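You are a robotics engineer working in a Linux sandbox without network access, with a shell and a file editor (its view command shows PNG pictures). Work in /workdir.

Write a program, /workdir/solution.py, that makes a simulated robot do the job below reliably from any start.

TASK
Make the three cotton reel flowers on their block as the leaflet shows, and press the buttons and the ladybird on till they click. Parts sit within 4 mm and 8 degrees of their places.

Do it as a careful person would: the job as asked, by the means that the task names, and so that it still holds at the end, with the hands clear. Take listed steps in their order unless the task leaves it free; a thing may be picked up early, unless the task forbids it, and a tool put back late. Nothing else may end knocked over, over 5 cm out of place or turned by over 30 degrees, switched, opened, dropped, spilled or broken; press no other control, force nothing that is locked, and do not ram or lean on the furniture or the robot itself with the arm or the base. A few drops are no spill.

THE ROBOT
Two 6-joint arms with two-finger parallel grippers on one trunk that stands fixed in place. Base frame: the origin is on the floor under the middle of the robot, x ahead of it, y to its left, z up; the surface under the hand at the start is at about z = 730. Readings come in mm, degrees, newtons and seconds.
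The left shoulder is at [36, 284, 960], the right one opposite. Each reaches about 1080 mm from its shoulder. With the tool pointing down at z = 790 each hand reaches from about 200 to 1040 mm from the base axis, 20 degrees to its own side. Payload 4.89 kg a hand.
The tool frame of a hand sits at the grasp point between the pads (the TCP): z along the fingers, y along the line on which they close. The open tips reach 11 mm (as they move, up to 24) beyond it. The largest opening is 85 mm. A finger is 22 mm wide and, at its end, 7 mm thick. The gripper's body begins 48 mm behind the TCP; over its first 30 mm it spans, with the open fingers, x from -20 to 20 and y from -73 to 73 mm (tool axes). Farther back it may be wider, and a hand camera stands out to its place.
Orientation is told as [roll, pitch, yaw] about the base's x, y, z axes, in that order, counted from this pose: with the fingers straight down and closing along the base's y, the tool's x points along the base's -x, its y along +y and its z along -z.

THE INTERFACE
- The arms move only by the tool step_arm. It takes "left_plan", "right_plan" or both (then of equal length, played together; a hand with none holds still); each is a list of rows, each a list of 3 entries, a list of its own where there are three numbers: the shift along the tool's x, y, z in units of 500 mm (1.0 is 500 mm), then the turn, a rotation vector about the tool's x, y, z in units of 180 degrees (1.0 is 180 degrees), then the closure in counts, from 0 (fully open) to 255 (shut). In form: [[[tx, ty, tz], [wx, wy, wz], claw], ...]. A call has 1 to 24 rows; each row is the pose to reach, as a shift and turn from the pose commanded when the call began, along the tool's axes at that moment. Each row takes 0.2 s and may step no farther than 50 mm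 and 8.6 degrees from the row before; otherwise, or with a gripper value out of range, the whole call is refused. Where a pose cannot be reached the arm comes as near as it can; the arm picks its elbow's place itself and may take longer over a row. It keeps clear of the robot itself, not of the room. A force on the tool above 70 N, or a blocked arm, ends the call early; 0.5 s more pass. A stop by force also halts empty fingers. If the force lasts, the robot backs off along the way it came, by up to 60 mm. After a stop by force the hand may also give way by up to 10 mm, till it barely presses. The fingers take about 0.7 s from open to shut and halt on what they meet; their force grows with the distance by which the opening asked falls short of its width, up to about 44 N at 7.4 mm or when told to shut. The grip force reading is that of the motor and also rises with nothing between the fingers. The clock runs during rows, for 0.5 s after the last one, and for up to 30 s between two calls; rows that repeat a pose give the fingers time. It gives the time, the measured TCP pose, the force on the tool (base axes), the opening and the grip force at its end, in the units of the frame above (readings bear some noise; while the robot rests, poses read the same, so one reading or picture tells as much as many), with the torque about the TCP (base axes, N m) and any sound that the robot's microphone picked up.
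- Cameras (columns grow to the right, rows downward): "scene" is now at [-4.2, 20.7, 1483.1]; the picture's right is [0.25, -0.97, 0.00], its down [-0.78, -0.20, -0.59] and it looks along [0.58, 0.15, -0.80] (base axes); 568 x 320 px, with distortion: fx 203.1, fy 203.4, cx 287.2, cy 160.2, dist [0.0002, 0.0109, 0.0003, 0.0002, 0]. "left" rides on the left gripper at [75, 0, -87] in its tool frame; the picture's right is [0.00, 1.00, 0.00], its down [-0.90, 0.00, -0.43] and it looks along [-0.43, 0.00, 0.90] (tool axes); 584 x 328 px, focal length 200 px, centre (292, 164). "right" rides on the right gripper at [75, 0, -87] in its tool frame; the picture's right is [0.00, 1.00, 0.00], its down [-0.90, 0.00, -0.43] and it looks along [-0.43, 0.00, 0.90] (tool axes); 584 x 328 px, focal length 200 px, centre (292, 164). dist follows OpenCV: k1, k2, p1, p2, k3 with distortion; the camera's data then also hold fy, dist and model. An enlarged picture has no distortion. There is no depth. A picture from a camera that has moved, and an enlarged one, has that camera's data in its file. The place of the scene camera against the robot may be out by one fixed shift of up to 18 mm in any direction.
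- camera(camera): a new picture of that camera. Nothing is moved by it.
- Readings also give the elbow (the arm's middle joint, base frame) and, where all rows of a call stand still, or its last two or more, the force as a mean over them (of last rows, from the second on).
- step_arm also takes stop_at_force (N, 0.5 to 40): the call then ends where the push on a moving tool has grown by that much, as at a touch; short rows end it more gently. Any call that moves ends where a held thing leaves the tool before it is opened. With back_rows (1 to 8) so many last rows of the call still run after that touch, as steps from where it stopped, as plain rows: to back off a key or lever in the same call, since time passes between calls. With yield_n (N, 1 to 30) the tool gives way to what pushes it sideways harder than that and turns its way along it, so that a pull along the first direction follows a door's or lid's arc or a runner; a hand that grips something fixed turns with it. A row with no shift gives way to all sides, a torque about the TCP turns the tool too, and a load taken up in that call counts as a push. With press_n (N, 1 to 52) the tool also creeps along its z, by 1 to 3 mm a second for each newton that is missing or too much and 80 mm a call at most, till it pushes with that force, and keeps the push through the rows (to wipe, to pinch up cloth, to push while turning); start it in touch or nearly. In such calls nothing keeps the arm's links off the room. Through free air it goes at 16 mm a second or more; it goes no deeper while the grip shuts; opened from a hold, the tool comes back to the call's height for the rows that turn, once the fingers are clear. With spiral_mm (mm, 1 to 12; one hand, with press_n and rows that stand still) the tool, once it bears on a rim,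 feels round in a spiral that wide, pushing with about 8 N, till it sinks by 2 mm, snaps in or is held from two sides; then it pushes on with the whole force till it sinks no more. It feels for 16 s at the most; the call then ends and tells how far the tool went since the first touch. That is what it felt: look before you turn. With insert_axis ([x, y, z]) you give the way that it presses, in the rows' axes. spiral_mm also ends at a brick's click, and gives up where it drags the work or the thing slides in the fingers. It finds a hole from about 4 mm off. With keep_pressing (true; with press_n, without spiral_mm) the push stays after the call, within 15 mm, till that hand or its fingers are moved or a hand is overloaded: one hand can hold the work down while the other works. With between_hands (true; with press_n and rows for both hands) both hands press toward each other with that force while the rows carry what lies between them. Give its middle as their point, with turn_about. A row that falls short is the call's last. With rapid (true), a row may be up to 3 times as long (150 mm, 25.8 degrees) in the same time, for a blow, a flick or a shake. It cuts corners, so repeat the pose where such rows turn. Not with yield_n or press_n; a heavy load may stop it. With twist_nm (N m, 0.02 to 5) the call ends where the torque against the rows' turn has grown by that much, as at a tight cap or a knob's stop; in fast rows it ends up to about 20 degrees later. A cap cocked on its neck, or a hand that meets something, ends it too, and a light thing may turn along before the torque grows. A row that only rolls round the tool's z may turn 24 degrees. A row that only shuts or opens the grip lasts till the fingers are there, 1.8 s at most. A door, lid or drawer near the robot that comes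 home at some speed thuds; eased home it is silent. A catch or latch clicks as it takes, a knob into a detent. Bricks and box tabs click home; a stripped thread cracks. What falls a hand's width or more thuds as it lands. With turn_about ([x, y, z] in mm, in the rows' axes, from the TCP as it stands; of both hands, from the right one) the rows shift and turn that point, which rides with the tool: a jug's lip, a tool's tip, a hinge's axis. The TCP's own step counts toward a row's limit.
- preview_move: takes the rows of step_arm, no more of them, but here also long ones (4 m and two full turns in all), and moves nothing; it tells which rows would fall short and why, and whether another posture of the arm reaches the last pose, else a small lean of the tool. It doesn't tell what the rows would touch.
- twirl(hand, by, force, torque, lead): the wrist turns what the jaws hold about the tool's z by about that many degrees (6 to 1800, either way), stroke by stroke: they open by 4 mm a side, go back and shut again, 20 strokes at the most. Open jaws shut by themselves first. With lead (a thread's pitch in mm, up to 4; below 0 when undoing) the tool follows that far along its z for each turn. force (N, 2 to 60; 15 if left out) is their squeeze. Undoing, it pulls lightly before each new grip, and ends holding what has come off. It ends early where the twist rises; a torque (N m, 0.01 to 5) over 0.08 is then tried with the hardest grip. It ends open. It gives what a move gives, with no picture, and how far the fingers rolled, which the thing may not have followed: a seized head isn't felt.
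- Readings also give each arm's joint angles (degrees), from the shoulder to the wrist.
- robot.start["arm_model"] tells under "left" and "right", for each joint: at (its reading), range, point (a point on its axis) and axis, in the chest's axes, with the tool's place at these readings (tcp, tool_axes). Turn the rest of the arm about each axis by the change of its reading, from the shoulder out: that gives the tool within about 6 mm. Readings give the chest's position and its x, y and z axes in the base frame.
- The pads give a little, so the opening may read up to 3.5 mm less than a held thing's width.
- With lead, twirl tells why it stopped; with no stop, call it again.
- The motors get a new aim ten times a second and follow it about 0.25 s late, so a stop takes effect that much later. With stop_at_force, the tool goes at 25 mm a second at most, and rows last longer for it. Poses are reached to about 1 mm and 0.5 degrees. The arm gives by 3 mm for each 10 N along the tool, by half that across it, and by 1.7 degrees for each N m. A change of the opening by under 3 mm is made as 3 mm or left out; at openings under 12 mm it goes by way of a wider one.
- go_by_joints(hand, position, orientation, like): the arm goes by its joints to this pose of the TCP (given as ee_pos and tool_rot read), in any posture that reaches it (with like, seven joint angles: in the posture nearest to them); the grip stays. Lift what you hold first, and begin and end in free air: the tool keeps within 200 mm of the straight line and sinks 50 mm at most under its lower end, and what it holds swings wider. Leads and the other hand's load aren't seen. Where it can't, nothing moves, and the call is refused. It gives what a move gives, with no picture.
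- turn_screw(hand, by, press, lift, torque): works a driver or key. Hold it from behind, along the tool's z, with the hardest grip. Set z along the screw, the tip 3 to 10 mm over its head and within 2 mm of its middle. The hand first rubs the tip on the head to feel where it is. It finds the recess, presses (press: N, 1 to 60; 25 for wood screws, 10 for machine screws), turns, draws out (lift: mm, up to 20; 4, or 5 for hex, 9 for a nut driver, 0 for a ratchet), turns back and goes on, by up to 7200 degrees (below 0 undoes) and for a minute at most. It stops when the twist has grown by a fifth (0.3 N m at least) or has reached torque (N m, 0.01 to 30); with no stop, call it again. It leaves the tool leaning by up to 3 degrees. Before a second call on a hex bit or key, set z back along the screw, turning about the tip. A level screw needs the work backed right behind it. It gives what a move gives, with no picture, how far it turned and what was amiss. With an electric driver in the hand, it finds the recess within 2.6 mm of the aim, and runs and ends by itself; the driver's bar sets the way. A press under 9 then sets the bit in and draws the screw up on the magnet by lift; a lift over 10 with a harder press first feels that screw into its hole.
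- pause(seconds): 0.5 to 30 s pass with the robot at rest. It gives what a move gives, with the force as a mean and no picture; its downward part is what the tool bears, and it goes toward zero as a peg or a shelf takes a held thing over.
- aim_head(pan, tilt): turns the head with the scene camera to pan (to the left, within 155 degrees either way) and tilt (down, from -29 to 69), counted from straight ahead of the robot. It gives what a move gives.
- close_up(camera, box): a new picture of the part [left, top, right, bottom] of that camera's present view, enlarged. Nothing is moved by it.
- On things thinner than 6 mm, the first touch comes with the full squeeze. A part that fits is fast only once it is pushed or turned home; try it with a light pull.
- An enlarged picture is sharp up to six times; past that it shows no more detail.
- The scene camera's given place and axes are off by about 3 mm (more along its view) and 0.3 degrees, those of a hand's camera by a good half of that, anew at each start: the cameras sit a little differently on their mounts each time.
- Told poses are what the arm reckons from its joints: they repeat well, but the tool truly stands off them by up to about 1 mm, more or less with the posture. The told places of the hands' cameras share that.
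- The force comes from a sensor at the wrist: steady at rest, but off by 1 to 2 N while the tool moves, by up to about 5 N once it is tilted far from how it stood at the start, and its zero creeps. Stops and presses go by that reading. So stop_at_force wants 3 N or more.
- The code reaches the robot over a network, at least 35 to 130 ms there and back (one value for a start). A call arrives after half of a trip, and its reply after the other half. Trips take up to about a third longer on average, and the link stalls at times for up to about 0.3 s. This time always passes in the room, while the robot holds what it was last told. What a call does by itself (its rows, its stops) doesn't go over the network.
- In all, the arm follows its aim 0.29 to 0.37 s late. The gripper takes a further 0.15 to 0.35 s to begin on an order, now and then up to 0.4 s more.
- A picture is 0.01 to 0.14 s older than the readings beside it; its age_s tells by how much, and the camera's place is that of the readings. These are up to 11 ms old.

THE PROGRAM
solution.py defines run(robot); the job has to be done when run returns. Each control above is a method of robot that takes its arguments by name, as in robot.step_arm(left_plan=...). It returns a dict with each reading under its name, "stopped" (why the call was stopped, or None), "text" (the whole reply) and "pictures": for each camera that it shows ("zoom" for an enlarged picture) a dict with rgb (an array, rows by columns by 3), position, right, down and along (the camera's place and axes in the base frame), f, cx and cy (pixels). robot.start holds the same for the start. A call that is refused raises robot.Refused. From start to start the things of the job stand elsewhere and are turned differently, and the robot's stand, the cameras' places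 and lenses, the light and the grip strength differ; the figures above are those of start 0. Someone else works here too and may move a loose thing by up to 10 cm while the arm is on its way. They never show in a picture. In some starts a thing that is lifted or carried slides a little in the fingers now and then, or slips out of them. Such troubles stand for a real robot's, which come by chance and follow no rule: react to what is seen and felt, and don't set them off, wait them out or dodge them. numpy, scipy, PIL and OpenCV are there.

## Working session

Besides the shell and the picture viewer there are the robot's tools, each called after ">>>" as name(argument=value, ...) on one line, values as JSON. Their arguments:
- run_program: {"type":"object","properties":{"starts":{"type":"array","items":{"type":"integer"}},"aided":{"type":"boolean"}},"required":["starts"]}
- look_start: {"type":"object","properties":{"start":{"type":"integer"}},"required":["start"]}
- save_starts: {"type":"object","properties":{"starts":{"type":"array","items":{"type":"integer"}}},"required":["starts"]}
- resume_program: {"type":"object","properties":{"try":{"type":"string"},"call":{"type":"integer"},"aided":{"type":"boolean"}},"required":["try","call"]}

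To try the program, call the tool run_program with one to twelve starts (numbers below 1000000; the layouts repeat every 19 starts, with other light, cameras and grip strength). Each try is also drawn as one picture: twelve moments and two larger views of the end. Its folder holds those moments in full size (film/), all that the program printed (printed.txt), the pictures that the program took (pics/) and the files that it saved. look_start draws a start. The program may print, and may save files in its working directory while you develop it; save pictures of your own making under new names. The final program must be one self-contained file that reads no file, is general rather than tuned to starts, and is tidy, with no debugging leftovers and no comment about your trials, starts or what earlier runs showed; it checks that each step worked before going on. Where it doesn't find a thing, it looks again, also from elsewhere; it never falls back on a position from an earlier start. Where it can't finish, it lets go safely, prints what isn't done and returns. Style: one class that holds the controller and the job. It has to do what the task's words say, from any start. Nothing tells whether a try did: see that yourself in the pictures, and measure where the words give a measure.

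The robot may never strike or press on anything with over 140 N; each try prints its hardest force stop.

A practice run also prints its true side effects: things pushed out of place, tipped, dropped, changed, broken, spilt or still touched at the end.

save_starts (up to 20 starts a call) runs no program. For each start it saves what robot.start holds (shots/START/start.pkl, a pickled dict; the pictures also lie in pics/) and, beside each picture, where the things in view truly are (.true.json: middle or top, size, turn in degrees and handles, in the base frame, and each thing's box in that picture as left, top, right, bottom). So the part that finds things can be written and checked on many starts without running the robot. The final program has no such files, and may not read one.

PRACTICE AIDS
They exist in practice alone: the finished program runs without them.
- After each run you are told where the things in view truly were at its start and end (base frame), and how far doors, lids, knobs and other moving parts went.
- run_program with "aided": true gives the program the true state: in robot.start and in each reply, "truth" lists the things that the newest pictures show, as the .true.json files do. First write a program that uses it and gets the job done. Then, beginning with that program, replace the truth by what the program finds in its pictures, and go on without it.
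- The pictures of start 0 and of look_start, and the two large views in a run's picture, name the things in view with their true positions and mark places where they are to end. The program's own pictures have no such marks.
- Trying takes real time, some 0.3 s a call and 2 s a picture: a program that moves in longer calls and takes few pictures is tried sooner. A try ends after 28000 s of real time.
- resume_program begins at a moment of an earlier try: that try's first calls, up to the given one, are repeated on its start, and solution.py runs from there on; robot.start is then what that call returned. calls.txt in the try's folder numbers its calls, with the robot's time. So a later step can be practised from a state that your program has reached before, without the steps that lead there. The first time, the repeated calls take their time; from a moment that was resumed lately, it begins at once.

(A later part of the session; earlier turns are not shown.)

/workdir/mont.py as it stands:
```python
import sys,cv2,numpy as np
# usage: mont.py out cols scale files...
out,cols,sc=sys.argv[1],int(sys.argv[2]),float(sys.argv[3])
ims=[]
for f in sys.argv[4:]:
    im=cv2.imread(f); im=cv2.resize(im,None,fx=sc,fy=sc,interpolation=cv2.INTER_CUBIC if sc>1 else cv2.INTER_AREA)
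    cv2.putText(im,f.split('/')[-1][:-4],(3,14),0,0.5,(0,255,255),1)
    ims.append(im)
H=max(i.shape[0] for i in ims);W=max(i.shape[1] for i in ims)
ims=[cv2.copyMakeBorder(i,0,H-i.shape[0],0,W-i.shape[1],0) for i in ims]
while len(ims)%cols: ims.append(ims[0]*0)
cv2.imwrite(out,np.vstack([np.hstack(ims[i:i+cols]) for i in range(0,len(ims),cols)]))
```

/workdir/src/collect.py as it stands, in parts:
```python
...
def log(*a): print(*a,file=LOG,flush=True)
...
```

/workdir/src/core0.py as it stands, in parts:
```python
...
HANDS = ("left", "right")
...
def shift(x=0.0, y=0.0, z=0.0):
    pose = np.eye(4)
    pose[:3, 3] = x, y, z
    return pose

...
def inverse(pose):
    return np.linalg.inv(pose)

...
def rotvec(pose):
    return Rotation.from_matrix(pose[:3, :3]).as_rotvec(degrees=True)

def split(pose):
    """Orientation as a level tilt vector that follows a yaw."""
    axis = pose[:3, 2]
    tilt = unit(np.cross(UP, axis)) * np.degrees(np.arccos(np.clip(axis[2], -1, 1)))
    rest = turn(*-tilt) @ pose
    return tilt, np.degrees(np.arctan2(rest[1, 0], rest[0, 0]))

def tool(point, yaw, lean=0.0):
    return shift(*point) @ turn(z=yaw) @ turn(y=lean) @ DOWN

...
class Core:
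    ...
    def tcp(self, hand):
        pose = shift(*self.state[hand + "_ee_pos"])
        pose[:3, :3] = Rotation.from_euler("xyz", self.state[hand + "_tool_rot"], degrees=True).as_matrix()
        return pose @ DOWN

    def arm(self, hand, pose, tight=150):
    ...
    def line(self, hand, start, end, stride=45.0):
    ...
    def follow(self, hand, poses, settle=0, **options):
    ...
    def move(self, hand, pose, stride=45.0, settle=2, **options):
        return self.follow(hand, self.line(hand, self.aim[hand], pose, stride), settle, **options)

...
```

>>> run_program(starts=[19,20,21,22,23,24,25,26,27,28], aided=true)

```text
start 19: the program ran to its end; ended at 194 s after 138 calls; force stops 0; side effects: none; picture: runs/011_start19/film.png
truly, at the start (base frame, mm): flower block middle [452.0, 192.0, 751.0], turned 37.0 degrees; short green stem middle [585.0, 422.0, 801.0], turned 90.0 degrees; pink cotton reel middle [385.0, 597.0, 754.0], turned 36.0 degrees; pink tin flower middle [688.0, -98.0, 736.0], turned -139.0 degrees; long green stem middle [585.0, 538.0, 828.0], turned 90.0 degrees; purple cotton reel middle [362.0, 501.0, 758.0], turned -24.0 degrees; purple tin flower middle [432.0, -168.0, 744.0], turned -97.0 degrees; medium green stem middle [585.0, 480.0, 814.0], turned 90.0 degrees; orange cotton reel middle [521.0, 444.0, 758.0], turned 92.0 degrees; orange tin flower middle [551.0, -23.0, 744.0], turned -15.0 degrees; yellow button middle [373.0, 15.0, 743.0], turned -180.0 degrees; yellow button middle [689.0, -195.0, 735.0], turned 102.0 degrees; yellow button middle [584.0, -195.0, 735.0], turned 44.0 degrees; wooden ladybird middle [474.0, 15.0, 745.0], turned 38.0 degrees; flower leaflet middle [726.0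, 200.0, 863.0], turned -90.0 degrees; petal board middle [490.0, -80.0, 734.0], turned -90.0 degrees
truly, at the end (base frame, mm): flower block middle [452.0, 192.0, 751.0], turned 37.0 degrees; short green stem middle [585.0, 422.0, 801.0], turned 90.0 degrees; pink cotton reel middle [385.0, 597.0, 754.0], turned 36.0 degrees; pink tin flower middle [688.0, -98.0, 736.0], turned -139.0 degrees; long green stem middle [585.0, 538.0, 828.0], turned 90.0 degrees; purple cotton reel middle [362.0, 501.0, 758.0], turned -24.0 degrees; purple tin flower middle [432.0, -168.0, 744.0], turned -97.0 degrees; medium green stem middle [585.0, 480.0, 814.0], turned 90.0 degrees; orange cotton reel middle [521.0, 444.0, 758.0], turned 92.0 degrees; orange tin flower middle [551.0, -23.0, 744.0], turned -15.0 degrees; yellow button middle [373.0, 15.0, 743.0], turned -180.0 degrees; yellow button middle [689.0, -195.0, 735.0], turned 102.0 degrees; yellow button middle [584.0, -195.0, 735.0], turned 44.0 degrees; wooden ladybird middle [474.0, 15.0, 745.0], turned 38.0 degrees; stem board middle [490.0, 480.0, 747.0], turned -90.0 degrees
70

start 20: the program ran to its end; ended at 205 s after 138 calls; force stops 0; side effects: none; picture: runs/011_start20/film.png
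truly, at the start (base frame, mm): flower block middle [465.0, 153.0, 751.0], turned -98.0 degrees; short green stem middle [570.0, 366.0, 801.0], turned 91.0 degrees; pink cotton reel middle [518.0, 442.0, 758.0], turned 85.0 degrees; pink tin flower middle [635.0, -229.0, 742.0], turned -8.0 degrees; long green stem middle [568.0, 482.0, 828.0], turned 91.0 degrees; purple cotton reel middle [505.0, 493.0, 758.0], turned 77.0 degrees; purple tin flower middle [507.0, -244.0, 742.0], turned -148.0 degrees; medium green stem middle [569.0, 424.0, 814.0], turned 91.0 degrees; orange cotton reel middle [354.0, 391.0, 758.0], turned -158.0 degrees; orange tin flower middle [563.0, -53.0, 744.0], turned -110.0 degrees; yellow button middle [367.0, -73.0, 743.0], turned 59.0 degrees; yellow button middle [611.0, -115.0, 743.0], turned -97.0 degrees; yellow button middle [560.0, -123.0, 743.0], turned -130.0 degrees; wooden ladybird middle [432.0, -32.0, 743.0], turned 61.0 degrees; flower leaflet middle [717.0, 147.0, 863.0], turned -89.0 degrees; petal board middle [487.0, -138.0, 734.0], turned -89.0 degrees
truly, at the end (base frame, mm): flower block middle [465.0, 153.0, 751.0], turned -98.0 degrees; short green stem middle [570.0, 366.0, 801.0], turned 91.0 degrees; pink cotton reel middle [518.0, 442.0, 758.0], turned 85.0 degrees; pink tin flower middle [635.0, -229.0, 742.0], turned -8.0 degrees; long green stem middle [568.0, 482.0, 828.0], turned 91.0 degrees; purple cotton reel middle [505.0, 493.0, 758.0], turned 77.0 degrees; purple tin flower middle [507.0, -244.0, 742.0], turned -148.0 degrees; medium green stem middle [569.0, 424.0, 814.0], turned 91.0 degrees; orange cotton reel middle [354.0, 391.0, 758.0], turned -158.0 degrees; orange tin flower middle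 [563.0, -53.0, 744.0], turned -110.0 degrees; yellow button middle [367.0, -73.0, 743.0], turned 59.0 degrees; yellow button middle [611.0, -115.0, 743.0], turned -97.0 degrees; yellow button middle [560.0, -123.0, 743.0], turned -130.0 degrees; wooden ladybird middle [432.0, -32.0, 743.0], turned 61.0 degrees; stem board middle [474.0, 422.0, 747.0], turned -89.0 degrees; petal board middle [487.0, -138.0, 734.0], turned -89.0 degrees
70

start 21: the program ran to its end; ended at 199 s after 137 calls; force stops 0; side effects: none; picture: runs/011_start21/film.png
truly, at the start (base frame, mm): flower block middle [508.0, 80.0, 751.0], turned 33.0 degrees; short green stem middle [635.0, 322.0, 801.0], turned 90.0 degrees; pink cotton reel middle [553.0, 401.0, 758.0], turned -46.0 degrees; pink tin flower middle [656.0, -293.0, 740.0], turned 178.0 degrees; long green stem middle [635.0, 438.0, 828.0], turned 90.0 degrees; purple cotton reel middle [561.0, 526.0, 750.0], turned 171.0 degrees; purple tin flower middle [507.0, -265.0, 744.0], turned 62.0 degrees; medium green stem middle [635.0, 380.0, 814.0], turned 90.0 degrees; orange cotton reel middle [530.0, 456.0, 758.0], turned 100.0 degrees; orange tin flower middle [625.0, -131.0, 744.0], turned 90.0 degrees; yellow button middle [385.0, -74.0, 735.0], turned -80.0 degrees; yellow button middle [470.0, -142.0, 743.0], turned -147.0 degrees; yellow button middle [721.0, -179.0, 735.0], turned -68.0 degrees; wooden ladybird middle [465.0, -75.0, 743.0], turned -170.0 degrees; flower leaflet middle [776.0, 100.0, 863.0], turned -90.0 degrees; petal board middle [540.0, -180.0, 734.0], turned -90.0 degrees
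truly, at the end (base frame, mm): flower block middle [508.0, 80.0, 751.0], turned 33.0 degrees; short green stem middle [635.0, 322.0, 801.0], turned 90.0 degrees; pink cotton reel middle [553.0, 401.0, 758.0], turned -46.0 degrees; pink tin flower middle [656.0, -293.0, 740.0], turned 178.0 degrees; long green stem middle [635.0, 438.0, 828.0], turned 90.0 degrees; purple cotton reel middle [561.0, 526.0, 750.0], turned 171.0 degrees; purple tin flower middle [507.0, -265.0, 744.0], turned 62.0 degrees; medium green stem middle [635.0, 380.0, 814.0], turned 90.0 degrees; orange cotton reel middle [530.0, 456.0, 758.0], turned 100.0 degrees; orange tin flower middle [625.0, -131.0, 744.0], turned 90.0 degrees; yellow button middle [385.0, -74.0, 735.0], turned -80.0 degrees; yellow button middle [470.0, -142.0, 743.0], turned -147.0 degrees; yellow button middle [721.0, -179.0, 735.0], turned -68.0 degrees; wooden ladybird middle [465.0, -75.0, 743.0], turned -170.0 degrees; stem board middle [540.0, 380.0, 747.0], turned -90.0 degrees; petal board middle [540.0, -180.0, 734.0], turned -90.0 degrees
70

start 22: the program ran to its end; ended at 185 s after 131 calls; force stops 0; side effects: none; picture: runs/011_start22/film.png
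truly, at the start (base frame, mm): flower block middle [556.0, 203.0, 751.0], turned 104.0 degrees; short green stem middle [635.0, 422.0, 801.0], turned 90.0 degrees; pink cotton reel middle [551.0, 616.0, 745.0], turned 168.0 degrees; pink tin flower middle [591.0, -184.0, 743.0], turned 5.0 degrees; long green stem middle [635.0, 538.0, 828.0], turned 90.0 degrees; purple cotton reel middle [407.0, 534.0, 758.0], turned 49.0 degrees; purple tin flower middle [449.0, -76.0, 744.0], turned 31.0 degrees; medium green stem middle [635.0, 480.0, 814.0], turned 90.0 degrees; orange tin flower middle [561.0, -34.0, 744.0], turned -113.0 degrees; yellow button middle [451.0, 12.0, 743.0], turned -67.0 degrees; yellow button middle [633.0, -58.0, 743.0], turned -168.0 degrees; yellow button middle [424.0, -185.0, 741.0], turned 93.0 degrees; wooden ladybird middle [634.0, 27.0, 743.0], turned 85.0 degrees; flower leaflet middle [776.0, 200.0, 863.0], turned -90.0 degrees; stem board middle [540.0, 480.0, 747.0], turned -90.0 degrees; petal board middle [540.0, -80.0, 734.0], turned -90.0 degrees
truly, at the end (base frame, mm): flower block middle [556.0, 203.0, 751.0], turned 104.0 degrees; short green stem middle [635.0, 422.0, 801.0], turned 90.0 degrees; pink cotton reel middle [551.0, 616.0, 745.0], turned 168.0 degrees; pink tin flower middle [591.0, -184.0, 743.0], turned 5.0 degrees; long green stem middle [635.0, 538.0, 828.0], turned 90.0 degrees; purple cotton reel middle [407.0, 534.0, 758.0], turned 49.0 degrees; purple tin flower middle [449.0, -76.0, 744.0], turned 31.0 degrees; medium green stem middle [635.0, 480.0, 814.0], turned 90.0 degrees; orange cotton reel middle [462.0, 628.0, 750.0], turned -24.0 degrees; orange tin flower middle [561.0, -34.0,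 744.0], turned -113.0 degrees; yellow button middle [451.0, 12.0, 743.0], turned -67.0 degrees; yellow button middle [633.0, -58.0, 743.0], turned -168.0 degrees; yellow button middle [424.0, -185.0, 741.0], turned 93.0 degrees; wooden ladybird middle [634.0, 27.0, 743.0], turned 85.0 degrees
69

start 23: the program ran to its end; ended at 180 s after 132 calls; force stops 0; side effects: none; picture: runs/011_start23/film.png
truly, at the start (base frame, mm): flower block middle [407.0, 110.0, 751.0], turned 130.0 degrees; short green stem middle [535.0, 322.0, 801.0], turned 90.0 degrees; pink cotton reel middle [426.0, 523.0, 750.0], turned 44.0 degrees; pink tin flower middle [588.0, -171.0, 742.0], turned -46.0 degrees; long green stem middle [535.0, 438.0, 828.0], turned 90.0 degrees; purple cotton reel middle [326.0, 497.0, 754.0], turned -55.0 degrees; purple tin flower middle [569.0, -276.0, 744.0], turned 63.0 degrees; medium green stem middle [535.0, 380.0, 814.0], turned 90.0 degrees; orange cotton reel middle [326.0, 435.0, 758.0], turned -119.0 degrees; orange tin flower middle [313.0, -107.0, 744.0], turned 51.0 degrees; yellow button middle [419.0, -75.0, 741.0], turned 168.0 degrees; yellow button middle [385.0, -165.0, 743.0], turned -80.0 degrees; yellow button middle [425.0, -294.0, 735.0], turned -90.0 degrees; wooden ladybird middle [470.0, -74.0, 743.0], turned -128.0 degrees; flower leaflet middle [676.0, 100.0, 863.0], turned -90.0 degrees; stem board middle [440.0, 380.0, 747.0], turned -90.0 degrees
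truly, at the end (base frame, mm): flower block middle [407.0, 110.0, 751.0], turned 130.0 degrees; short green stem middle [535.0, 322.0, 801.0], turned 90.0 degrees; pink cotton reel middle [426.0, 523.0, 750.0], turned 44.0 degrees; pink tin flower middle [588.0, -171.0, 742.0], turned -46.0 degrees; long green stem middle [535.0, 438.0, 828.0], turned 90.0 degrees; purple cotton reel middle [326.0, 497.0, 754.0], turned -55.0 degrees; purple tin flower middle [569.0, -276.0, 744.0], turned 63.0 degrees; medium green stem middle [535.0, 380.0, 814.0], turned 90.0 degrees; orange cotton reel middle [326.0, 435.0, 758.0], turned -119.0 degrees; orange tin flower middle [313.0, -107.0, 744.0], turned 51.0 degrees; yellow button middle [419.0, -75.0, 741.0], turned 168.0 degrees; yellow button middle [385.0, -165.0, 743.0], turned -80.0 degrees; yellow button middle [425.0, -294.0, 735.0], turned -90.0 degrees; wooden ladybird middle [470.0, -74.0, 743.0], turned -128.0 degrees; stem board middle [440.0, 380.0, 747.0], turned -90.0 degrees; petal board middle [440.0, -180.0, 734.0], turned -90.0 degrees
70

start 24: the program ran to its end; ended at 179 s after 132 calls; force stops 0; side effects: none; picture: runs/011_start24/film.png
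truly, at the start (base frame, mm): flower block middle [435.0, 120.0, 751.0], turned -105.0 degrees; short green stem middle [535.0, 322.0, 801.0], turned 90.0 degrees; pink cotton reel middle [312.0, 420.0, 758.0], turned 137.0 degrees; pink tin flower middle [624.0, -184.0, 736.0], turned -178.0 degrees; long green stem middle [535.0, 438.0, 828.0], turned 90.0 degrees; purple cotton reel middle [370.0, 436.0, 758.0], turned 48.0 degrees; purple tin flower middle [515.0, -237.0, 744.0], turned 15.0 degrees; medium green stem middle [535.0, 380.0, 814.0], turned 90.0 degrees; orange cotton reel middle [489.0, 364.0, 758.0], turned 121.0 degrees; orange tin flower middle [525.0, -131.0, 744.0], turned 90.0 degrees; yellow button middle [319.0, -75.0, 741.0], turned 160.0 degrees; yellow button middle [619.0, -281.0, 735.0], turned 82.0 degrees; yellow button middle [399.0, -197.0, 743.0], turned 89.0 degrees; wooden ladybird middle [293.0, -165.0, 743.0], turned 180.0 degrees; flower leaflet middle [676.0, 100.0, 863.0], turned -90.0 degrees; stem board middle [440.0, 380.0, 747.0], turned -90.0 degrees
truly, at the end (base frame, mm): flower block middle [435.0, 120.0, 751.0], turned -105.0 degrees; short green stem middle [535.0, 322.0, 801.0], turned 90.0 degrees; pink cotton reel middle [312.0, 420.0, 758.0], turned 137.0 degrees; pink tin flower middle [624.0, -184.0, 736.0], turned -178.0 degrees; long green stem middle [535.0, 438.0, 828.0], turned 90.0 degrees; purple cotton reel middle [370.0, 436.0, 758.0], turned 48.0 degrees; purple tin flower middle [515.0, -237.0, 744.0], turned 15.0 degrees; medium green stem middle [535.0, 380.0, 814.0], turned 90.0 degrees; orange cotton reel middle [489.0, 364.0, 758.0], turned 121.0 degrees; orange tin flower middle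 [525.0, -131.0, 744.0], turned 90.0 degrees; yellow button middle [319.0, -75.0, 741.0], turned 160.0 degrees; yellow button middle [619.0, -281.0, 735.0], turned 82.0 degrees; yellow button middle [399.0, -197.0, 743.0], turned 89.0 degrees; wooden ladybird middle [293.0, -165.0, 743.0], turned 180.0 degrees; stem board middle [440.0, 380.0, 747.0], turned -90.0 degrees; petal board middle [440.0, -180.0, 734.0], turned -90.0 degrees
70

start 25: the program ran to its end; ended at 202 s after 137 calls; force stops 0; side effects: none; picture: runs/011_start25/film.png
truly, at the start (base frame, mm): flower block middle [472.0, 66.0, 751.0], turned -95.0 degrees; short green stem middle [585.0, 272.0, 801.0], turned 90.0 degrees; pink cotton reel middle [490.0, 388.0, 758.0], turned 48.0 degrees; pink tin flower middle [633.0, -281.0, 743.0], turned 125.0 degrees; long green stem middle [585.0, 388.0, 828.0], turned 90.0 degrees; purple cotton reel middle [394.0, 407.0, 758.0], turned 3.0 degrees; purple tin flower middle [366.0, -237.0, 744.0], turned -125.0 degrees; medium green stem middle [585.0, 330.0, 814.0], turned 90.0 degrees; orange cotton reel middle [493.0, 318.0, 758.0], turned -97.0 degrees; orange tin flower middle [575.0, -181.0, 744.0], turned 90.0 degrees; yellow button middle [387.0, -145.0, 743.0], turned -63.0 degrees; yellow button middle [444.0, -201.0, 743.0], turned -106.0 degrees; yellow button middle [459.0, -349.0, 735.0], turned -95.0 degrees; wooden ladybird middle [553.0, -120.0, 742.0], turned 32.0 degrees; flower leaflet middle [726.0, 50.0, 863.0], turned -90.0 degrees; petal board middle [490.0, -230.0, 734.0], turned -90.0 degrees
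truly, at the end (base frame, mm): flower block middle [472.0, 66.0, 751.0], turned -95.0 degrees; short green stem middle [585.0, 272.0, 801.0], turned 90.0 degrees; pink cotton reel middle [490.0, 388.0, 758.0], turned 48.0 degrees; pink tin flower middle [633.0, -281.0, 743.0], turned 125.0 degrees; long green stem middle [585.0, 388.0, 828.0], turned 90.0 degrees; purple cotton reel middle [394.0, 407.0, 758.0], turned 3.0 degrees; purple tin flower middle [366.0, -237.0, 744.0], turned -125.0 degrees; medium green stem middle [585.0, 330.0, 814.0], turned 90.0 degrees; orange cotton reel middle [493.0, 318.0, 758.0], turned -97.0 degrees; orange tin flower middle [575.0, -181.0, 744.0], turned 90.0 degrees; yellow button middle [387.0, -145.0, 743.0], turned -63.0 degrees; yellow button middle [444.0, -201.0, 743.0], turned -106.0 degrees; yellow button middle [459.0, -349.0, 735.0], turned -95.0 degrees; wooden ladybird middle [553.0, -120.0, 742.0], turned 32.0 degrees; stem board middle [490.0, 330.0, 747.0], turned -90.0 degrees; petal board middle [490.0, -230.0, 734.0], turned -90.0 degrees
70

start 26: the program ran to its end; ended at 191 s after 134 calls; force stops 0; side effects: none; picture: runs/011_start26/film.png
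truly, at the start (base frame, mm): flower block middle [512.0, 250.0, 751.0], turned 172.0 degrees; short green stem middle [635.0, 372.0, 801.0], turned 90.0 degrees; pink cotton reel middle [579.0, 519.0, 758.0], turned 97.0 degrees; pink tin flower middle [713.0, -122.0, 736.0], turned -99.0 degrees; long green stem middle [635.0, 488.0, 828.0], turned 90.0 degrees; purple cotton reel middle [439.0, 478.0, 758.0], turned 101.0 degrees; purple tin flower middle [543.0, -234.0, 743.0], turned 140.0 degrees; medium green stem middle [635.0, 430.0, 814.0], turned 90.0 degrees; orange cotton reel middle [579.0, 361.0, 758.0], turned 7.0 degrees; orange tin flower middle [625.0, -81.0, 744.0], turned 90.0 degrees; yellow button middle [395.0, -135.0, 741.0], turned -129.0 degrees; yellow button middle [532.0, -114.0, 743.0], turned -75.0 degrees; yellow button middle [695.0, -199.0, 735.0], turned -29.0 degrees; wooden ladybird middle [424.0, -56.0, 745.0], turned -58.0 degrees; flower leaflet middle [776.0, 150.0, 863.0], turned -90.0 degrees; petal board middle [540.0, -130.0, 734.0], turned -90.0 degrees
truly, at the end (base frame, mm): flower block middle [512.0, 250.0, 751.0], turned 172.0 degrees; short green stem middle [635.0, 372.0, 801.0], turned 90.0 degrees; pink cotton reel middle [579.0, 519.0, 758.0], turned 97.0 degrees; pink tin flower middle [713.0, -122.0, 736.0], turned -99.0 degrees; long green stem middle [635.0, 488.0, 828.0], turned 90.0 degrees; purple cotton reel middle [439.0, 478.0, 758.0], turned 101.0 degrees; purple tin flower middle [543.0, -234.0, 743.0], turned 140.0 degrees; medium green stem middle [635.0, 430.0, 814.0], turned 90.0 degrees; orange cotton reel middle [579.0, 361.0, 758.0], turned 7.0 degrees; orange tin flower middle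 [625.0, -81.0, 744.0], turned 90.0 degrees; yellow button middle [395.0, -135.0, 741.0], turned -129.0 degrees; yellow button middle [532.0, -114.0, 743.0], turned -75.0 degrees; yellow button middle [695.0, -199.0, 735.0], turned -29.0 degrees; wooden ladybird middle [424.0, -56.0, 745.0], turned -58.0 degrees; stem board middle [540.0, 430.0, 747.0], turned -90.0 degrees
69

start 27: the program ran to its end; ended at 170 s after 127 calls; force stops 0; side effects: none; picture: runs/011_start27/film.png
truly, at the start (base frame, mm): flower block middle [496.0, 138.0, 751.0], turned -141.0 degrees; short green stem middle [635.0, 372.0, 801.0], turned 90.0 degrees; pink cotton reel middle [424.0, 547.0, 754.0], turned 49.0 degrees; pink tin flower middle [622.0, -227.0, 744.0], turned 10.0 degrees; long green stem middle [635.0, 488.0, 828.0], turned 90.0 degrees; purple cotton reel middle [572.0, 512.0, 758.0], turned -110.0 degrees; purple tin flower middle [527.0, -144.0, 744.0], turned 32.0 degrees; medium green stem middle [635.0, 430.0, 814.0], turned 90.0 degrees; orange cotton reel middle [382.0, 364.0, 754.0], turned 156.0 degrees; orange tin flower middle [545.0, -57.0, 744.0], turned 88.0 degrees; yellow button middle [486.0, -31.0, 743.0], turned -105.0 degrees; yellow button middle [705.0, -91.0, 735.0], turned -72.0 degrees; yellow button middle [420.0, -226.0, 743.0], turned 100.0 degrees; wooden ladybird middle [403.0, -49.0, 745.0], turned 146.0 degrees; flower leaflet middle [776.0, 150.0, 863.0], turned -90.0 degrees; petal board middle [540.0, -130.0, 734.0], turned -90.0 degrees
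truly, at the end (base frame, mm): flower block middle [496.0, 138.0, 751.0], turned -141.0 degrees; short green stem middle [635.0, 372.0, 801.0], turned 90.0 degrees; pink cotton reel middle [424.0, 547.0, 754.0], turned 49.0 degrees; pink tin flower middle [622.0, -227.0, 744.0], turned 10.0 degrees; long green stem middle [635.0, 488.0, 828.0], turned 90.0 degrees; purple cotton reel middle [572.0, 512.0, 758.0], turned -110.0 degrees; purple tin flower middle [527.0, -144.0, 744.0], turned 32.0 degrees; medium green stem middle [635.0, 430.0, 814.0], turned 90.0 degrees; orange cotton reel middle [382.0, 364.0, 754.0], turned 156.0 degrees; orange tin flower middle [545.0, -57.0, 744.0], turned 88.0 degrees; yellow button middle [486.0, -31.0, 743.0], turned -105.0 degrees; yellow button middle [705.0, -91.0, 735.0], turned -72.0 degrees; yellow button middle [420.0, -226.0, 743.0], turned 100.0 degrees; wooden ladybird middle [403.0, -49.0, 745.0], turned 146.0 degrees; stem board middle [540.0, 430.0, 747.0], turned -90.0 degrees
66

start 28: the program ran to its end; ended at 185 s after 134 calls; force stops 0; side effects: none; picture: runs/011_start28/film.png
truly, at the start (base frame, mm): flower block middle [471.0, 145.0, 751.0], turned -12.0 degrees; short green stem middle [585.0, 422.0, 801.0], turned 90.0 degrees; pink cotton reel middle [503.0, 564.0, 758.0], turned -150.0 degrees; pink tin flower middle [580.0, -147.0, 744.0], turned -172.0 degrees; long green stem middle [585.0, 538.0, 828.0], turned 90.0 degrees; purple cotton reel middle [383.0, 534.0, 758.0], turned -168.0 degrees; purple tin flower middle [490.0, -128.0, 744.0], turned 90.0 degrees; medium green stem middle [585.0, 480.0, 814.0], turned 90.0 degrees; orange cotton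 reel middle [392.0, 631.0, 750.0], turned -138.0 degrees; orange tin flower middle [575.0, -31.0, 744.0], turned 90.0 degrees; yellow button middle [503.0, -40.0, 743.0], turned -126.0 degrees; yellow button middle [555.0, -85.0, 743.0], turned -164.0 degrees; yellow button middle [454.0, -194.0, 735.0], turned -139.0 degrees; wooden ladybird middle [468.0, 1.0, 745.0], turned 87.0 degrees; flower leaflet middle [726.0, 200.0, 863.0], turned -90.0 degrees; petal board middle [490.0, -80.0, 734.0], turned -90.0 degrees
truly, at the end (base frame, mm): flower block middle [471.0, 145.0, 751.0], turned -12.0 degrees; short green stem middle [585.0, 422.0, 801.0], turned 90.0 degrees; pink cotton reel middle [503.0, 564.0, 758.0], turned -150.0 degrees; pink tin flower middle [580.0, -147.0, 744.0], turned -172.0 degrees; long green stem middle [585.0, 538.0, 828.0], turned 90.0 degrees; purple cotton reel middle [383.0, 534.0, 758.0], turned -168.0 degrees; purple tin flower middle [490.0, -128.0, 744.0], turned 90.0 degrees; medium green stem middle [585.0, 480.0, 814.0], turned 90.0 degrees; orange cotton reel middle [392.0, 631.0, 750.0], turned -138.0 degrees; orange tin flower middle [575.0, -31.0, 744.0], turned 90.0 degrees; yellow button middle [503.0, -40.0, 743.0], turned -126.0 degrees; yellow button middle [555.0, -85.0, 743.0], turned -164.0 degrees; yellow button middle [454.0, -194.0, 735.0], turned -139.0 degrees; wooden ladybird middle [468.0, 1.0, 745.0], turned 87.0 degrees; stem board middle [490.0, 480.0, 747.0], turned -90.0 degrees
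70
```

```bash
cd /workdir && grep -h -E "NO |skip|stopped" runs/011_start*/log.txt | cut -c1-150 | sort | uniq -c | head -30; head -12 runs/011_start19/log.txt | cut -c1-170; python3 - <<'E'
import re,glob,numpy as np
E=[]
for f in sorted(glob.glob('runs/011_start*/log.txt')):
    for l in open(f):
        m=re.search(r'(\w+) \[(.*?)\] err \[(.*?)\] \[(.*?)\] roll (\S+) (\S+) stretch (\S+)',l)
        if m:
            e=np.array(m[3].split(),float); r=np.array(m[4].split(),float); E.append(np.r_[e,r,float(m[7])])
            if np.linalg.norm(e)>2.2: print(f[9:16],l.strip())
E=np.array(E); print(len(E),E.mean(0).round(2),E.std(0).round(2),E[:,6].min(),E[:,6].max())
E
python3 mont.py pics/m.png 3 0.8 $(ls runs/011_start22/pics/*zoom.png | head -5) $(ls runs/011_start26/pics/*zoom.png | head -4)
```

```text
      1 NO LOOK yellow button [705. -91. 735.]
      2 skip right 60 25
left [-7.5, -23.0, 0.0, 110.0, 87.0, 89.9, -7.5] [-103.9, 391.0, 1351.1] namespace(roll=np.float64(-7.509851652679105), stretch=np.float64(469.4420813761648), links=array
       [  -8.02,  411.13, 1356.39],
       [  89.  ,  423.92, 1361.63],
       [ 186.02,  436.71, 1366.88],
       [ 283.04,  449.5 , 1372.12],
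       [ 291.8 ,  383.08, 1372.12],
       [ 280.73,  314.04, 1372.13],
       [ 419.53,  332.34, 1372.1 ],
       [ 399.7 ,  329.76, 1392.1 ]]))
right [-7.6, -23.1, 0.0, 110.0, 86.9, 89.9, -7.6] [-104.0, -391.0, 1350.8] namespace(roll=np.float64(7.599592526275161), stretch=np.float64(469.32578095505045), links=arr
       [  -8.24, -411.  , 1356.31],
       [  88.76, -423.94, 1361.58],
start19 right [475.24 232.26 865.69] err [42.44 26.33 19.45] [  4.68 -28.87  42.21] roll 10 33.3 stretch 792
start19 right [ 764. -195.  805.] err [ 1.2 -0.5 -2.2] [ 0.2 -0.2  0.1] roll -7 7.5 stretch 633
start24 left [302. 480. 828.] err [   0.2 -102.2    0.2] [-0.1  0.2 -0.1] roll -46 -22.9 stretch 156
start26 right [465.51 250.   865.69] err [-30.4   -0.1    2.92] [ 8.57 14.09 61.66] roll -52 111.2 stretch 634
525 [ 7.0000e-02 -1.5000e-01  3.0000e-02  3.0000e-02 -5.0000e-02  1.9000e-01
  4.4505e+02] [  2.3    4.62   0.94   0.44   1.41   3.26 117.06] 156.0 792.0
```

View /workdir/pics/m.png

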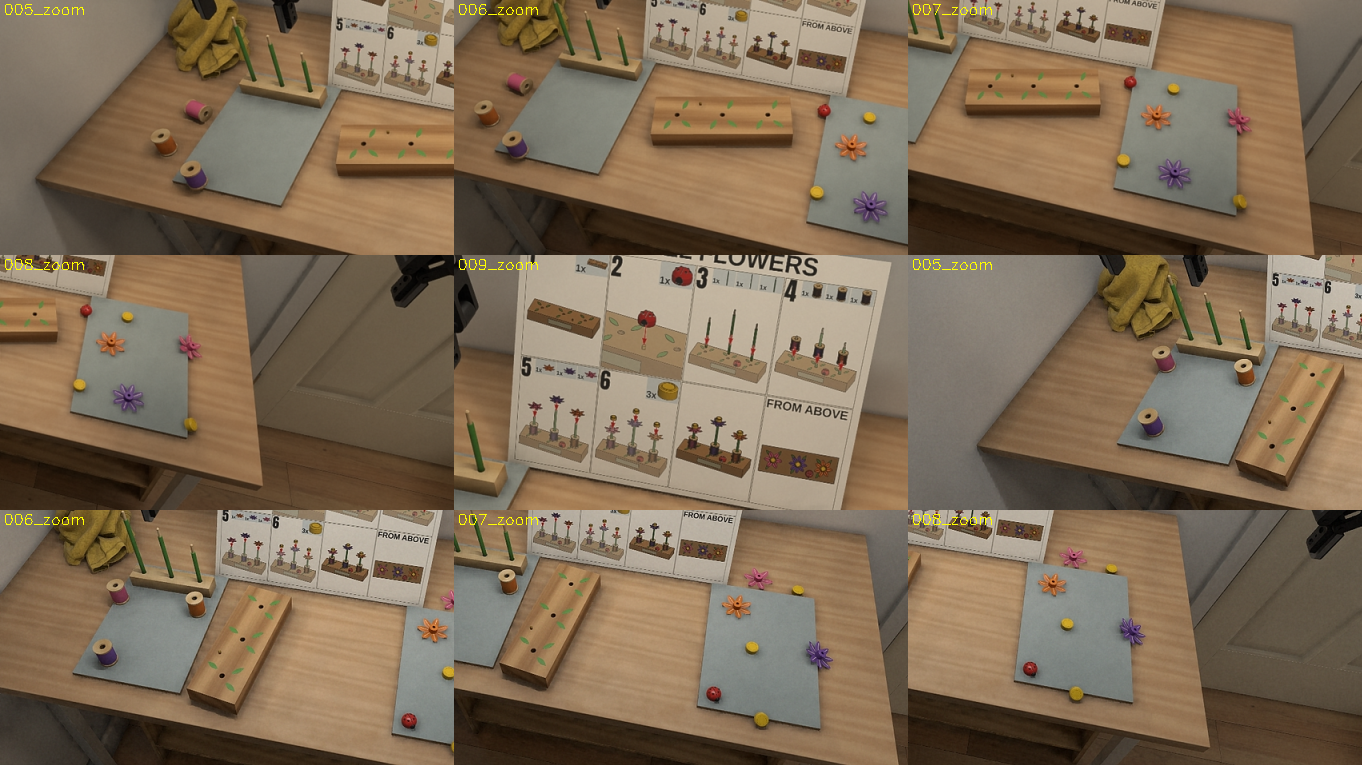

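```bash
cd /workdir && for s in 19 24 26; do grep -B2 -A3 -E "err \[ *(42.44|-30.4|0.2 -102)" runs/011_start$s/log.txt | cut -c1-220; echo; done; sed -n 1,200p runs/011_start26/log.txt | grep -v "^ " | sed -n 3,12p | cut -c1-200; cat runs/011_start26/calls.txt | sed -n 8,24p | tr '\n' ';'
```

```text
right [452. 192. 876.] err [ 0.02  0.1  -0.1 ] [0.1 0.  0.1] roll -147 146.8 stretch 634 
right [405.51 192.   865.69] err [-0.25 -0.3  -0.33] [ 0.04 -0.1   0.09] roll -54 54.0 stretch 557 
right [475.24 232.26 865.69] err [42.44 26.33 19.45] [  4.68 -28.87  42.21] roll 10 33.3 stretch 792 
clock: 29.4
left_ee_pos: [400.0, 330.0, 1130.0]
left_tool_rot: [-0.1, 0.0, 0.0]

left [387. 420. 828.] err [ 0.2  0.4 -0.2] [-0.1  0.2 -0.1] roll -24 -24.1 stretch 227 
left [302. 360. 828.] err [-0.1  0.1  0.1] [-0.1  0.2 -0.1] roll -19 -18.4 stretch 156 
left [302. 480. 828.] err [   0.2 -102.2    0.2] [-0.1  0.2 -0.1] roll -46 -22.9 stretch 156 
clock: 145.5
left_ee_pos: [301.8, 377.8, 827.8]
left_tool_rot: [0.1, 0.2, 0.1]

right [512. 250. 876.] err [ 0.27 -0.36 -0.4 ] [-0.1 -0.1  0.1] roll 54 -53.5 stretch 715 
right [512. 250. 876.] err [-0.14  0.33 -0.4 ] [ 0.  -0.1  0. ] roll -146 146.4 stretch 715 
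right [465.51 250.   865.69] err [-30.4   -0.1    2.92] [ 8.57 14.09 61.66] roll -52 111.2 stretch 634 
clock: 25.7
left_ee_pos: [400.1, 329.7, 1130.2]
left_tool_rot: [0.0, 0.0, 0.0]

right [512. 250. 876.] err [-0.3 -0.3  0. ] [0. 0. 0.] roll -46 46.4 stretch 715 
right [512. 250. 876.] err [ 0.27 -0.36 -0.4 ] [-0.1 -0.1  0.1] roll 54 -53.5 stretch 715 
right [512. 250. 876.] err [-0.14  0.33 -0.4 ] [ 0.  -0.1  0. ] roll -146 146.4 stretch 715 
right [465.51 250.   865.69] err [-30.4   -0.1    2.92] [ 8.57 14.09 61.66] roll -52 111.2 stretch 634 
clock: 25.7
left_ee_pos: [400.1, 329.7, 1130.2]
left_tool_rot: [0.0, 0.0, 0.0]
left_contact_force: [0.1, -0.3, -0.4]
left_wrist_torque: [0.04, 0.01, 0.01]
left_opening: 85.2
8 5.3 s close_up;9 5.4 s close_up;10 10.1 s step_arm;11 11.5 s step_arm;12 11.6 s close_up;13 15.7 s step_arm;14 15.8 s close_up;15 20.6 s step_arm;16 23.3 s step_arm;17 23.4 s close_up;18 25.7 s step_arm;19 25.8 s close_up;20 29.4 s step_arm;21 29.5 s close_up;22 33.0 s step_arm;23 33.1 s camera;24 33.2 s close_up;
```

```bash
cd /workdir && cat > src/t1.py <<'E'
np.set_printoptions(suppress=True,precision=2,linewidth=200)
LOG=open('log.txt','w')
def log(*a): print(*a,file=LOG,flush=True)
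def run(robot):
    import pickle
    c=Core.__new__(Core); c.robot=robot; c.state=robot.pause(seconds=.5); c.aim={h:c.tcp(h) for h in HANDS}; c.opening={h:85. for h in HANDS}; c.base=np.array([60,420,960.])
    def prev(h,poses):
        steps=[inverse(c.aim[h])@p for p in poses]
        r=robot.preview_move(**{h+'_plan':[[list(s[:3,3]/500),list(rotvec(s)/180),0] for s in steps]}); return r
    h='right'; G=tool((512,250,766),0,-25)@shift(0,0,-110)
    P=c.line(h,c.aim[h],G); r=prev(h,P); log(len(P),list(r.keys()),r['text'])
    log([round(c.arm(h,p).roll) for p in P])
    c.follow(h,P,2); log([l for l in c.state['text'].split('\n') if not l.startswith('left')])
    c.aim[h]=c.tcp(h); c.move(h,tool((450,-300,1000),0))
    for P in [(310,-287,755),(286,-162,755),(300,-420,760),(300,-420,830),(300,-420,900),(280,-420,950),(260,-420,1000),(330,-420,760),(315,-420,760),(330,-420,830)]:
        G=tool(P,0); a=c.arm(h,G,0); log(P,a and round(a.stretch),prev(h,[G])['text'][:260].replace('\n',' '))
    for yaw in (-90,90,150):
      for P in [(320,-420,780),(340,-420,780),(370,-420,780)]:
        G=tool(P,yaw); a=c.arm(h,G,0); log(P,yaw,a and round(a.stretch),prev(h,[tool(P,yaw/2),G])['text'][:200].replace('\n',' '))
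    # fine positioning
    rng=np.random.default_rng(0)
    for k in range(5):
        P=np.array([480,120,900.])+rng.uniform(-40,40,3); G=tool(P,rng.uniform(-60,60))
        c.move(h,G); e=[c.tcp(h)[:3,3]-P]
        P=P+np.r_[rng.uniform(-1.5,1.5,2),0]
        for i in range(5):
            c.follow(h,[shift(*(P-c.tcp(h)[:3,3]))@c.aim[h]],1); e.append(c.tcp(h)[:3,3]-P)
        c.move(h,shift(z=-12)@c.aim[h],stride=1.5,settle=0,stop_at_force=4); e.append(c.tcp(h)[:3,3]-P)
        log('A',*[x[:2] for x in e])
    for k in range(5):
        P=np.array([480,120,900.])+rng.uniform(-40,40,3); G=tool(P,rng.uniform(-60,60))
        c.move(h,G); e=[]
        for i in range(5):
            d=np.r_[rng.uniform(-1.5,1.5,2),-6]; a=c.tcp(h)[:3,3]
            c.move(h,shift(*d)@c.aim[h],stride=2,settle=1); e.append(c.tcp(h)[:3,3]-c.aim[h][:3,3])
        log('B',*[x[:2] for x in e])
E
cat src/core0.py src/t1.py > solution.py
```

```text
(no output)
```

>>> resume_program(try="011_start26", call=16, aided=true)

```text
start 26: the program ran to its end; ended at 143 s after 88 calls; force stops 0; side effects: none; picture: runs/012_start26/film.png
truly, at the start (base frame, mm): flower block middle [512.0, 250.0, 751.0], turned 172.0 degrees; short green stem middle [635.0, 372.0, 801.0], turned 90.0 degrees; pink cotton reel middle [579.0, 519.0, 758.0], turned 97.0 degrees; pink tin flower middle [713.0, -122.0, 736.0], turned -99.0 degrees; long green stem middle [635.0, 488.0, 828.0], turned 90.0 degrees; purple cotton reel middle [439.0, 478.0, 758.0], turned 101.0 degrees; purple tin flower middle [543.0, -234.0, 743.0], turned 140.0 degrees; medium green stem middle [635.0, 430.0, 814.0], turned 90.0 degrees; orange cotton reel middle [579.0, 361.0, 758.0], turned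 7.0 degrees; orange tin flower middle [625.0, -81.0, 744.0], turned 90.0 degrees; yellow button middle [395.0, -135.0, 741.0], turned -129.0 degrees; yellow button middle [532.0, -114.0, 743.0], turned -75.0 degrees; yellow button middle [695.0, -199.0, 735.0], turned -29.0 degrees; wooden ladybird middle [424.0, -56.0, 745.0], turned -58.0 degrees; flower leaflet middle [776.0, 150.0, 863.0], turned -90.0 degrees; petal board middle [540.0, -130.0, 734.0], turned -90.0 degrees
truly, at the end (base frame, mm): flower block middle [512.0, 250.0, 751.0], turned 172.0 degrees; short green stem middle [635.0, 372.0, 801.0], turned 90.0 degrees; pink cotton reel middle [579.0, 519.0, 758.0], turned 97.0 degrees; pink tin flower middle [713.0, -122.0, 736.0], turned -99.0 degrees; long green stem middle [635.0, 488.0, 828.0], turned 90.0 degrees; purple cotton reel middle [439.0, 478.0, 758.0], turned 101.0 degrees; purple tin flower middle [543.0, -234.0, 743.0], turned 140.0 degrees; medium green stem middle [635.0, 430.0, 814.0], turned 90.0 degrees; orange cotton reel middle [579.0, 361.0, 758.0], turned 7.0 degrees; orange tin flower middle [625.0, -81.0, 744.0], turned 90.0 degrees; yellow button middle [395.0, -135.0, 741.0], turned -129.0 degrees; yellow button middle [532.0, -114.0, 743.0], turned -75.0 degrees; yellow button middle [695.0, -199.0, 735.0], turned -29.0 degrees; wooden ladybird middle [424.0, -56.0, 745.0], turned -58.0 degrees; flower leaflet middle [776.0, 150.0, 863.0], turned -90.0 degrees; stem board middle [540.0, 430.0, 747.0], turned -90.0 degrees
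```

```bash
cd /workdir && cat $(ls -d runs/* | tail -1)/log.txt | cut -c1-900
```

```text
15 ['stopped', 'text', 'right hand would fall short', 'truth', 'pictures'] right hand would fall short: row 7, 8, 9, 10, 11, 12, 13, 14, 15 (row 7: the arm would meet the other arm; short by 2.0 mm and 5.0 degrees; another posture of the arm reaches the last pose)
[-140, -134, -128, -122, -116, -109, -103, -97, -91, -84, -78, -72, -65, -59, -52]
['clock: 26.6', 'right_ee_pos: [492.6, 250.3, 871.9]', 'right_tool_rot: [9.0, -5.4, -58.1]', 'right_contact_force: [-0.1, 0.9, -0.1]', 'right_wrist_torque: [-0.13, -0.02, -0.02]', 'right_opening: 85.2', 'right_gripper_force: 0.1', 'right_joint angles: [49.9, 45.7, 0.0, 68.1, 120.9, 97.9, 107.1]', 'right_elbow: [251.0, -183.0, 1257.1]', 'right hand out of reach, approached as far as the arm can: row 7 (row 7: the arm would meet the other arm; short by 2.0 mm and 5.0 degrees)', "right joints allow a turn about the tool's z of: [60.0, -280.0]", 'chest position: [-0.1, -0.3, 960.0]', 'chest axes: [[1.0, 0.0, 0.0], [0.0, 1.0, 0.0], [0.0, 0.0, 1.0]]', 'head pan, tilt: [11.8, 52.5]']
(310, -287, 755) 154 every row is in reach
(286, -162, 755) 219 every row is in reach
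(300, -420, 760) 108 right hand would fall short: row 1 (row 1: the arm would meet the robot's body; short by 52.0 mm and 0.0 degrees; another posture of the arm reaches the last pose)
(300, -420, 830) 150 right hand would fall short: row 1 (row 1: the arm would meet the robot's body; short by 5.0 mm and 0.0 degrees; no clear posture reaches the last pose from here; it does with the tool turned by [-11.0, 11.0, 0.0] degrees about the base axes)
(300, -420, 900) 207 every row is in reach
(280, -420, 950) 244 every row is in reach
(260, -420, 1000) 286 right hand would fall short: row 1 (row 1: the arm would meet the robot's body; short by 13.0 mm and 0.0 degrees; no clear posture reaches the last pose from here; it does with the tool turned by [-15.0, 0.0, 0.0] degrees about the base axes)
(330, -420, 760) 141 right hand would fall short: row 1 (row 1: the arm would meet the robot's body; short by 14.0 mm and 0.0 degrees; no clear posture reaches the last pose from here; it does with the tool turned by [-11.0, 11.0, 0.0] degrees about the base axes)
(315, -420, 760) 124 right hand would fall short: row 1 (row 1: the arm would meet the robot's body; short by 36.0 mm and 0.0 degrees; no clear posture reaches the last pose from here; it does with the tool turned by [-11.0, 11.0, 0.0] degrees about the base axes)
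(330, -420, 830) 175 every row is in reach
(320, -420, 780) -90 138 right hand would fall short: row 1, 2 (row 1: the arm would meet the robot's body; short by 19.0 mm and 3.0 degrees; no clear posture reaches the last pose from here; it does with the tool turned by [
(340, -420, 780) -90 158 every row is in reach
(370, -420, 780) -90 190 every row is in reach
(320, -420, 780) 90 138 right hand would fall short: row 1, 2 (row 1: the arm would meet the robot's body; short by 19.0 mm and 3.0 degrees; no clear posture reaches the last pose from here; it does with the tool turned by [
(340, -420, 780) 90 158 every row is in reach
(370, -420, 780) 90 190 every row is in reach
(320, -420, 780) 150 138 right hand would fall short: row 1, 2 (row 1: the arm would meet the robot's body; short by 20.0 mm and 5.0 degrees; another posture of the arm reaches the last pose)
(340, -420, 780) 150 158 right hand would fall short: row 2 (row 2: joint 6 at its end (1 is at the shoulder); short by 1.0 mm and 3.0 degrees; another posture of the arm reaches the last pose)
(370, -420, 780) 150 190 every row is in reach
A [-1.26 -0.08] [-0.3   0.08] [0.7  0.18] [-0.1  -0.22] [-0.1  -0.22] [-0.1  -0.22] [-0.2  -0.12]
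A [-1.33 -0.16] [ 0.22 -0.17] [-0.08 -0.27] [ 0.02 -0.27] [-0.08  0.43] [-0.08  0.63] [-0.18  0.63]
A [-1.29  0.11] [-0.58 -0.61] [ 1.02 -0.51] [-0.28  0.49] [-0.38  0.39] [-0.18 -0.51] [ 0.12 -0.41]
A [-1.48 -0.11] [-0.09 -0.26] [ 0.01 -0.26] [ 0.01 -0.16] [ 0.01 -0.16] [0.01 0.74] [0.21 1.04]
A [-0.83 -0.39] [-0.49  0.65] [ 0.71 -0.45] [-0.39 -0.65] [-0.29  0.55] [ 0.51 -0.35] [ 0.11 -0.25]
B [-1.15 -0.34] [-1.21 -0.61] [-1.11 -0.89] [-1.23 -0.35] [-1.11 -0.67]
B [-0.88  0.28] [-0.54 -0.04] [-0.57 -0.61] [-0.68 -0.66] [-0.83 -0.25]
B [-0.82 -0.7 ] [-1.12 -0.12] [-1.12 -0.65] [-0.71 -0.76] [-1.3  -0.74]
B [-0.99 -0.65] [-0.14  0.07] [-1.01 -0.22] [-0.1  -0.58] [ 0.06 -0.29]
B [-0.87 -0.37] [-0.42 -0.86] [-1.16  0.17] [-1.21 -0.45] [-0.58 -0.42]
```

```bash
cd /workdir
python3 - <<'E'
import pickle,cv2,numpy as np
rows=[]
for s in (22,23,24,27):
    d=pickle.load(open(f'runs/011_start{s}/data.pkl','rb')); V=d['views']; ims=[]
    for i,v in enumerate(V):
        if v['tag']=='wide' and 'stem' not in v['truth']['name']:
            im=V[i+2]['pic']['rgb'][:,128:456,::-1]; im=cv2.resize(im,(250,250),interpolation=cv2.INTER_AREA); ims.append(im)
    ims+=[ims[0]*0]*(10-len(ims)); rows+=[np.hstack(ims[:5]),np.hstack(ims[5:10])]
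cv2.imwrite('pics/m.png',np.vstack(rows))
E
```

```text
(no output)
```

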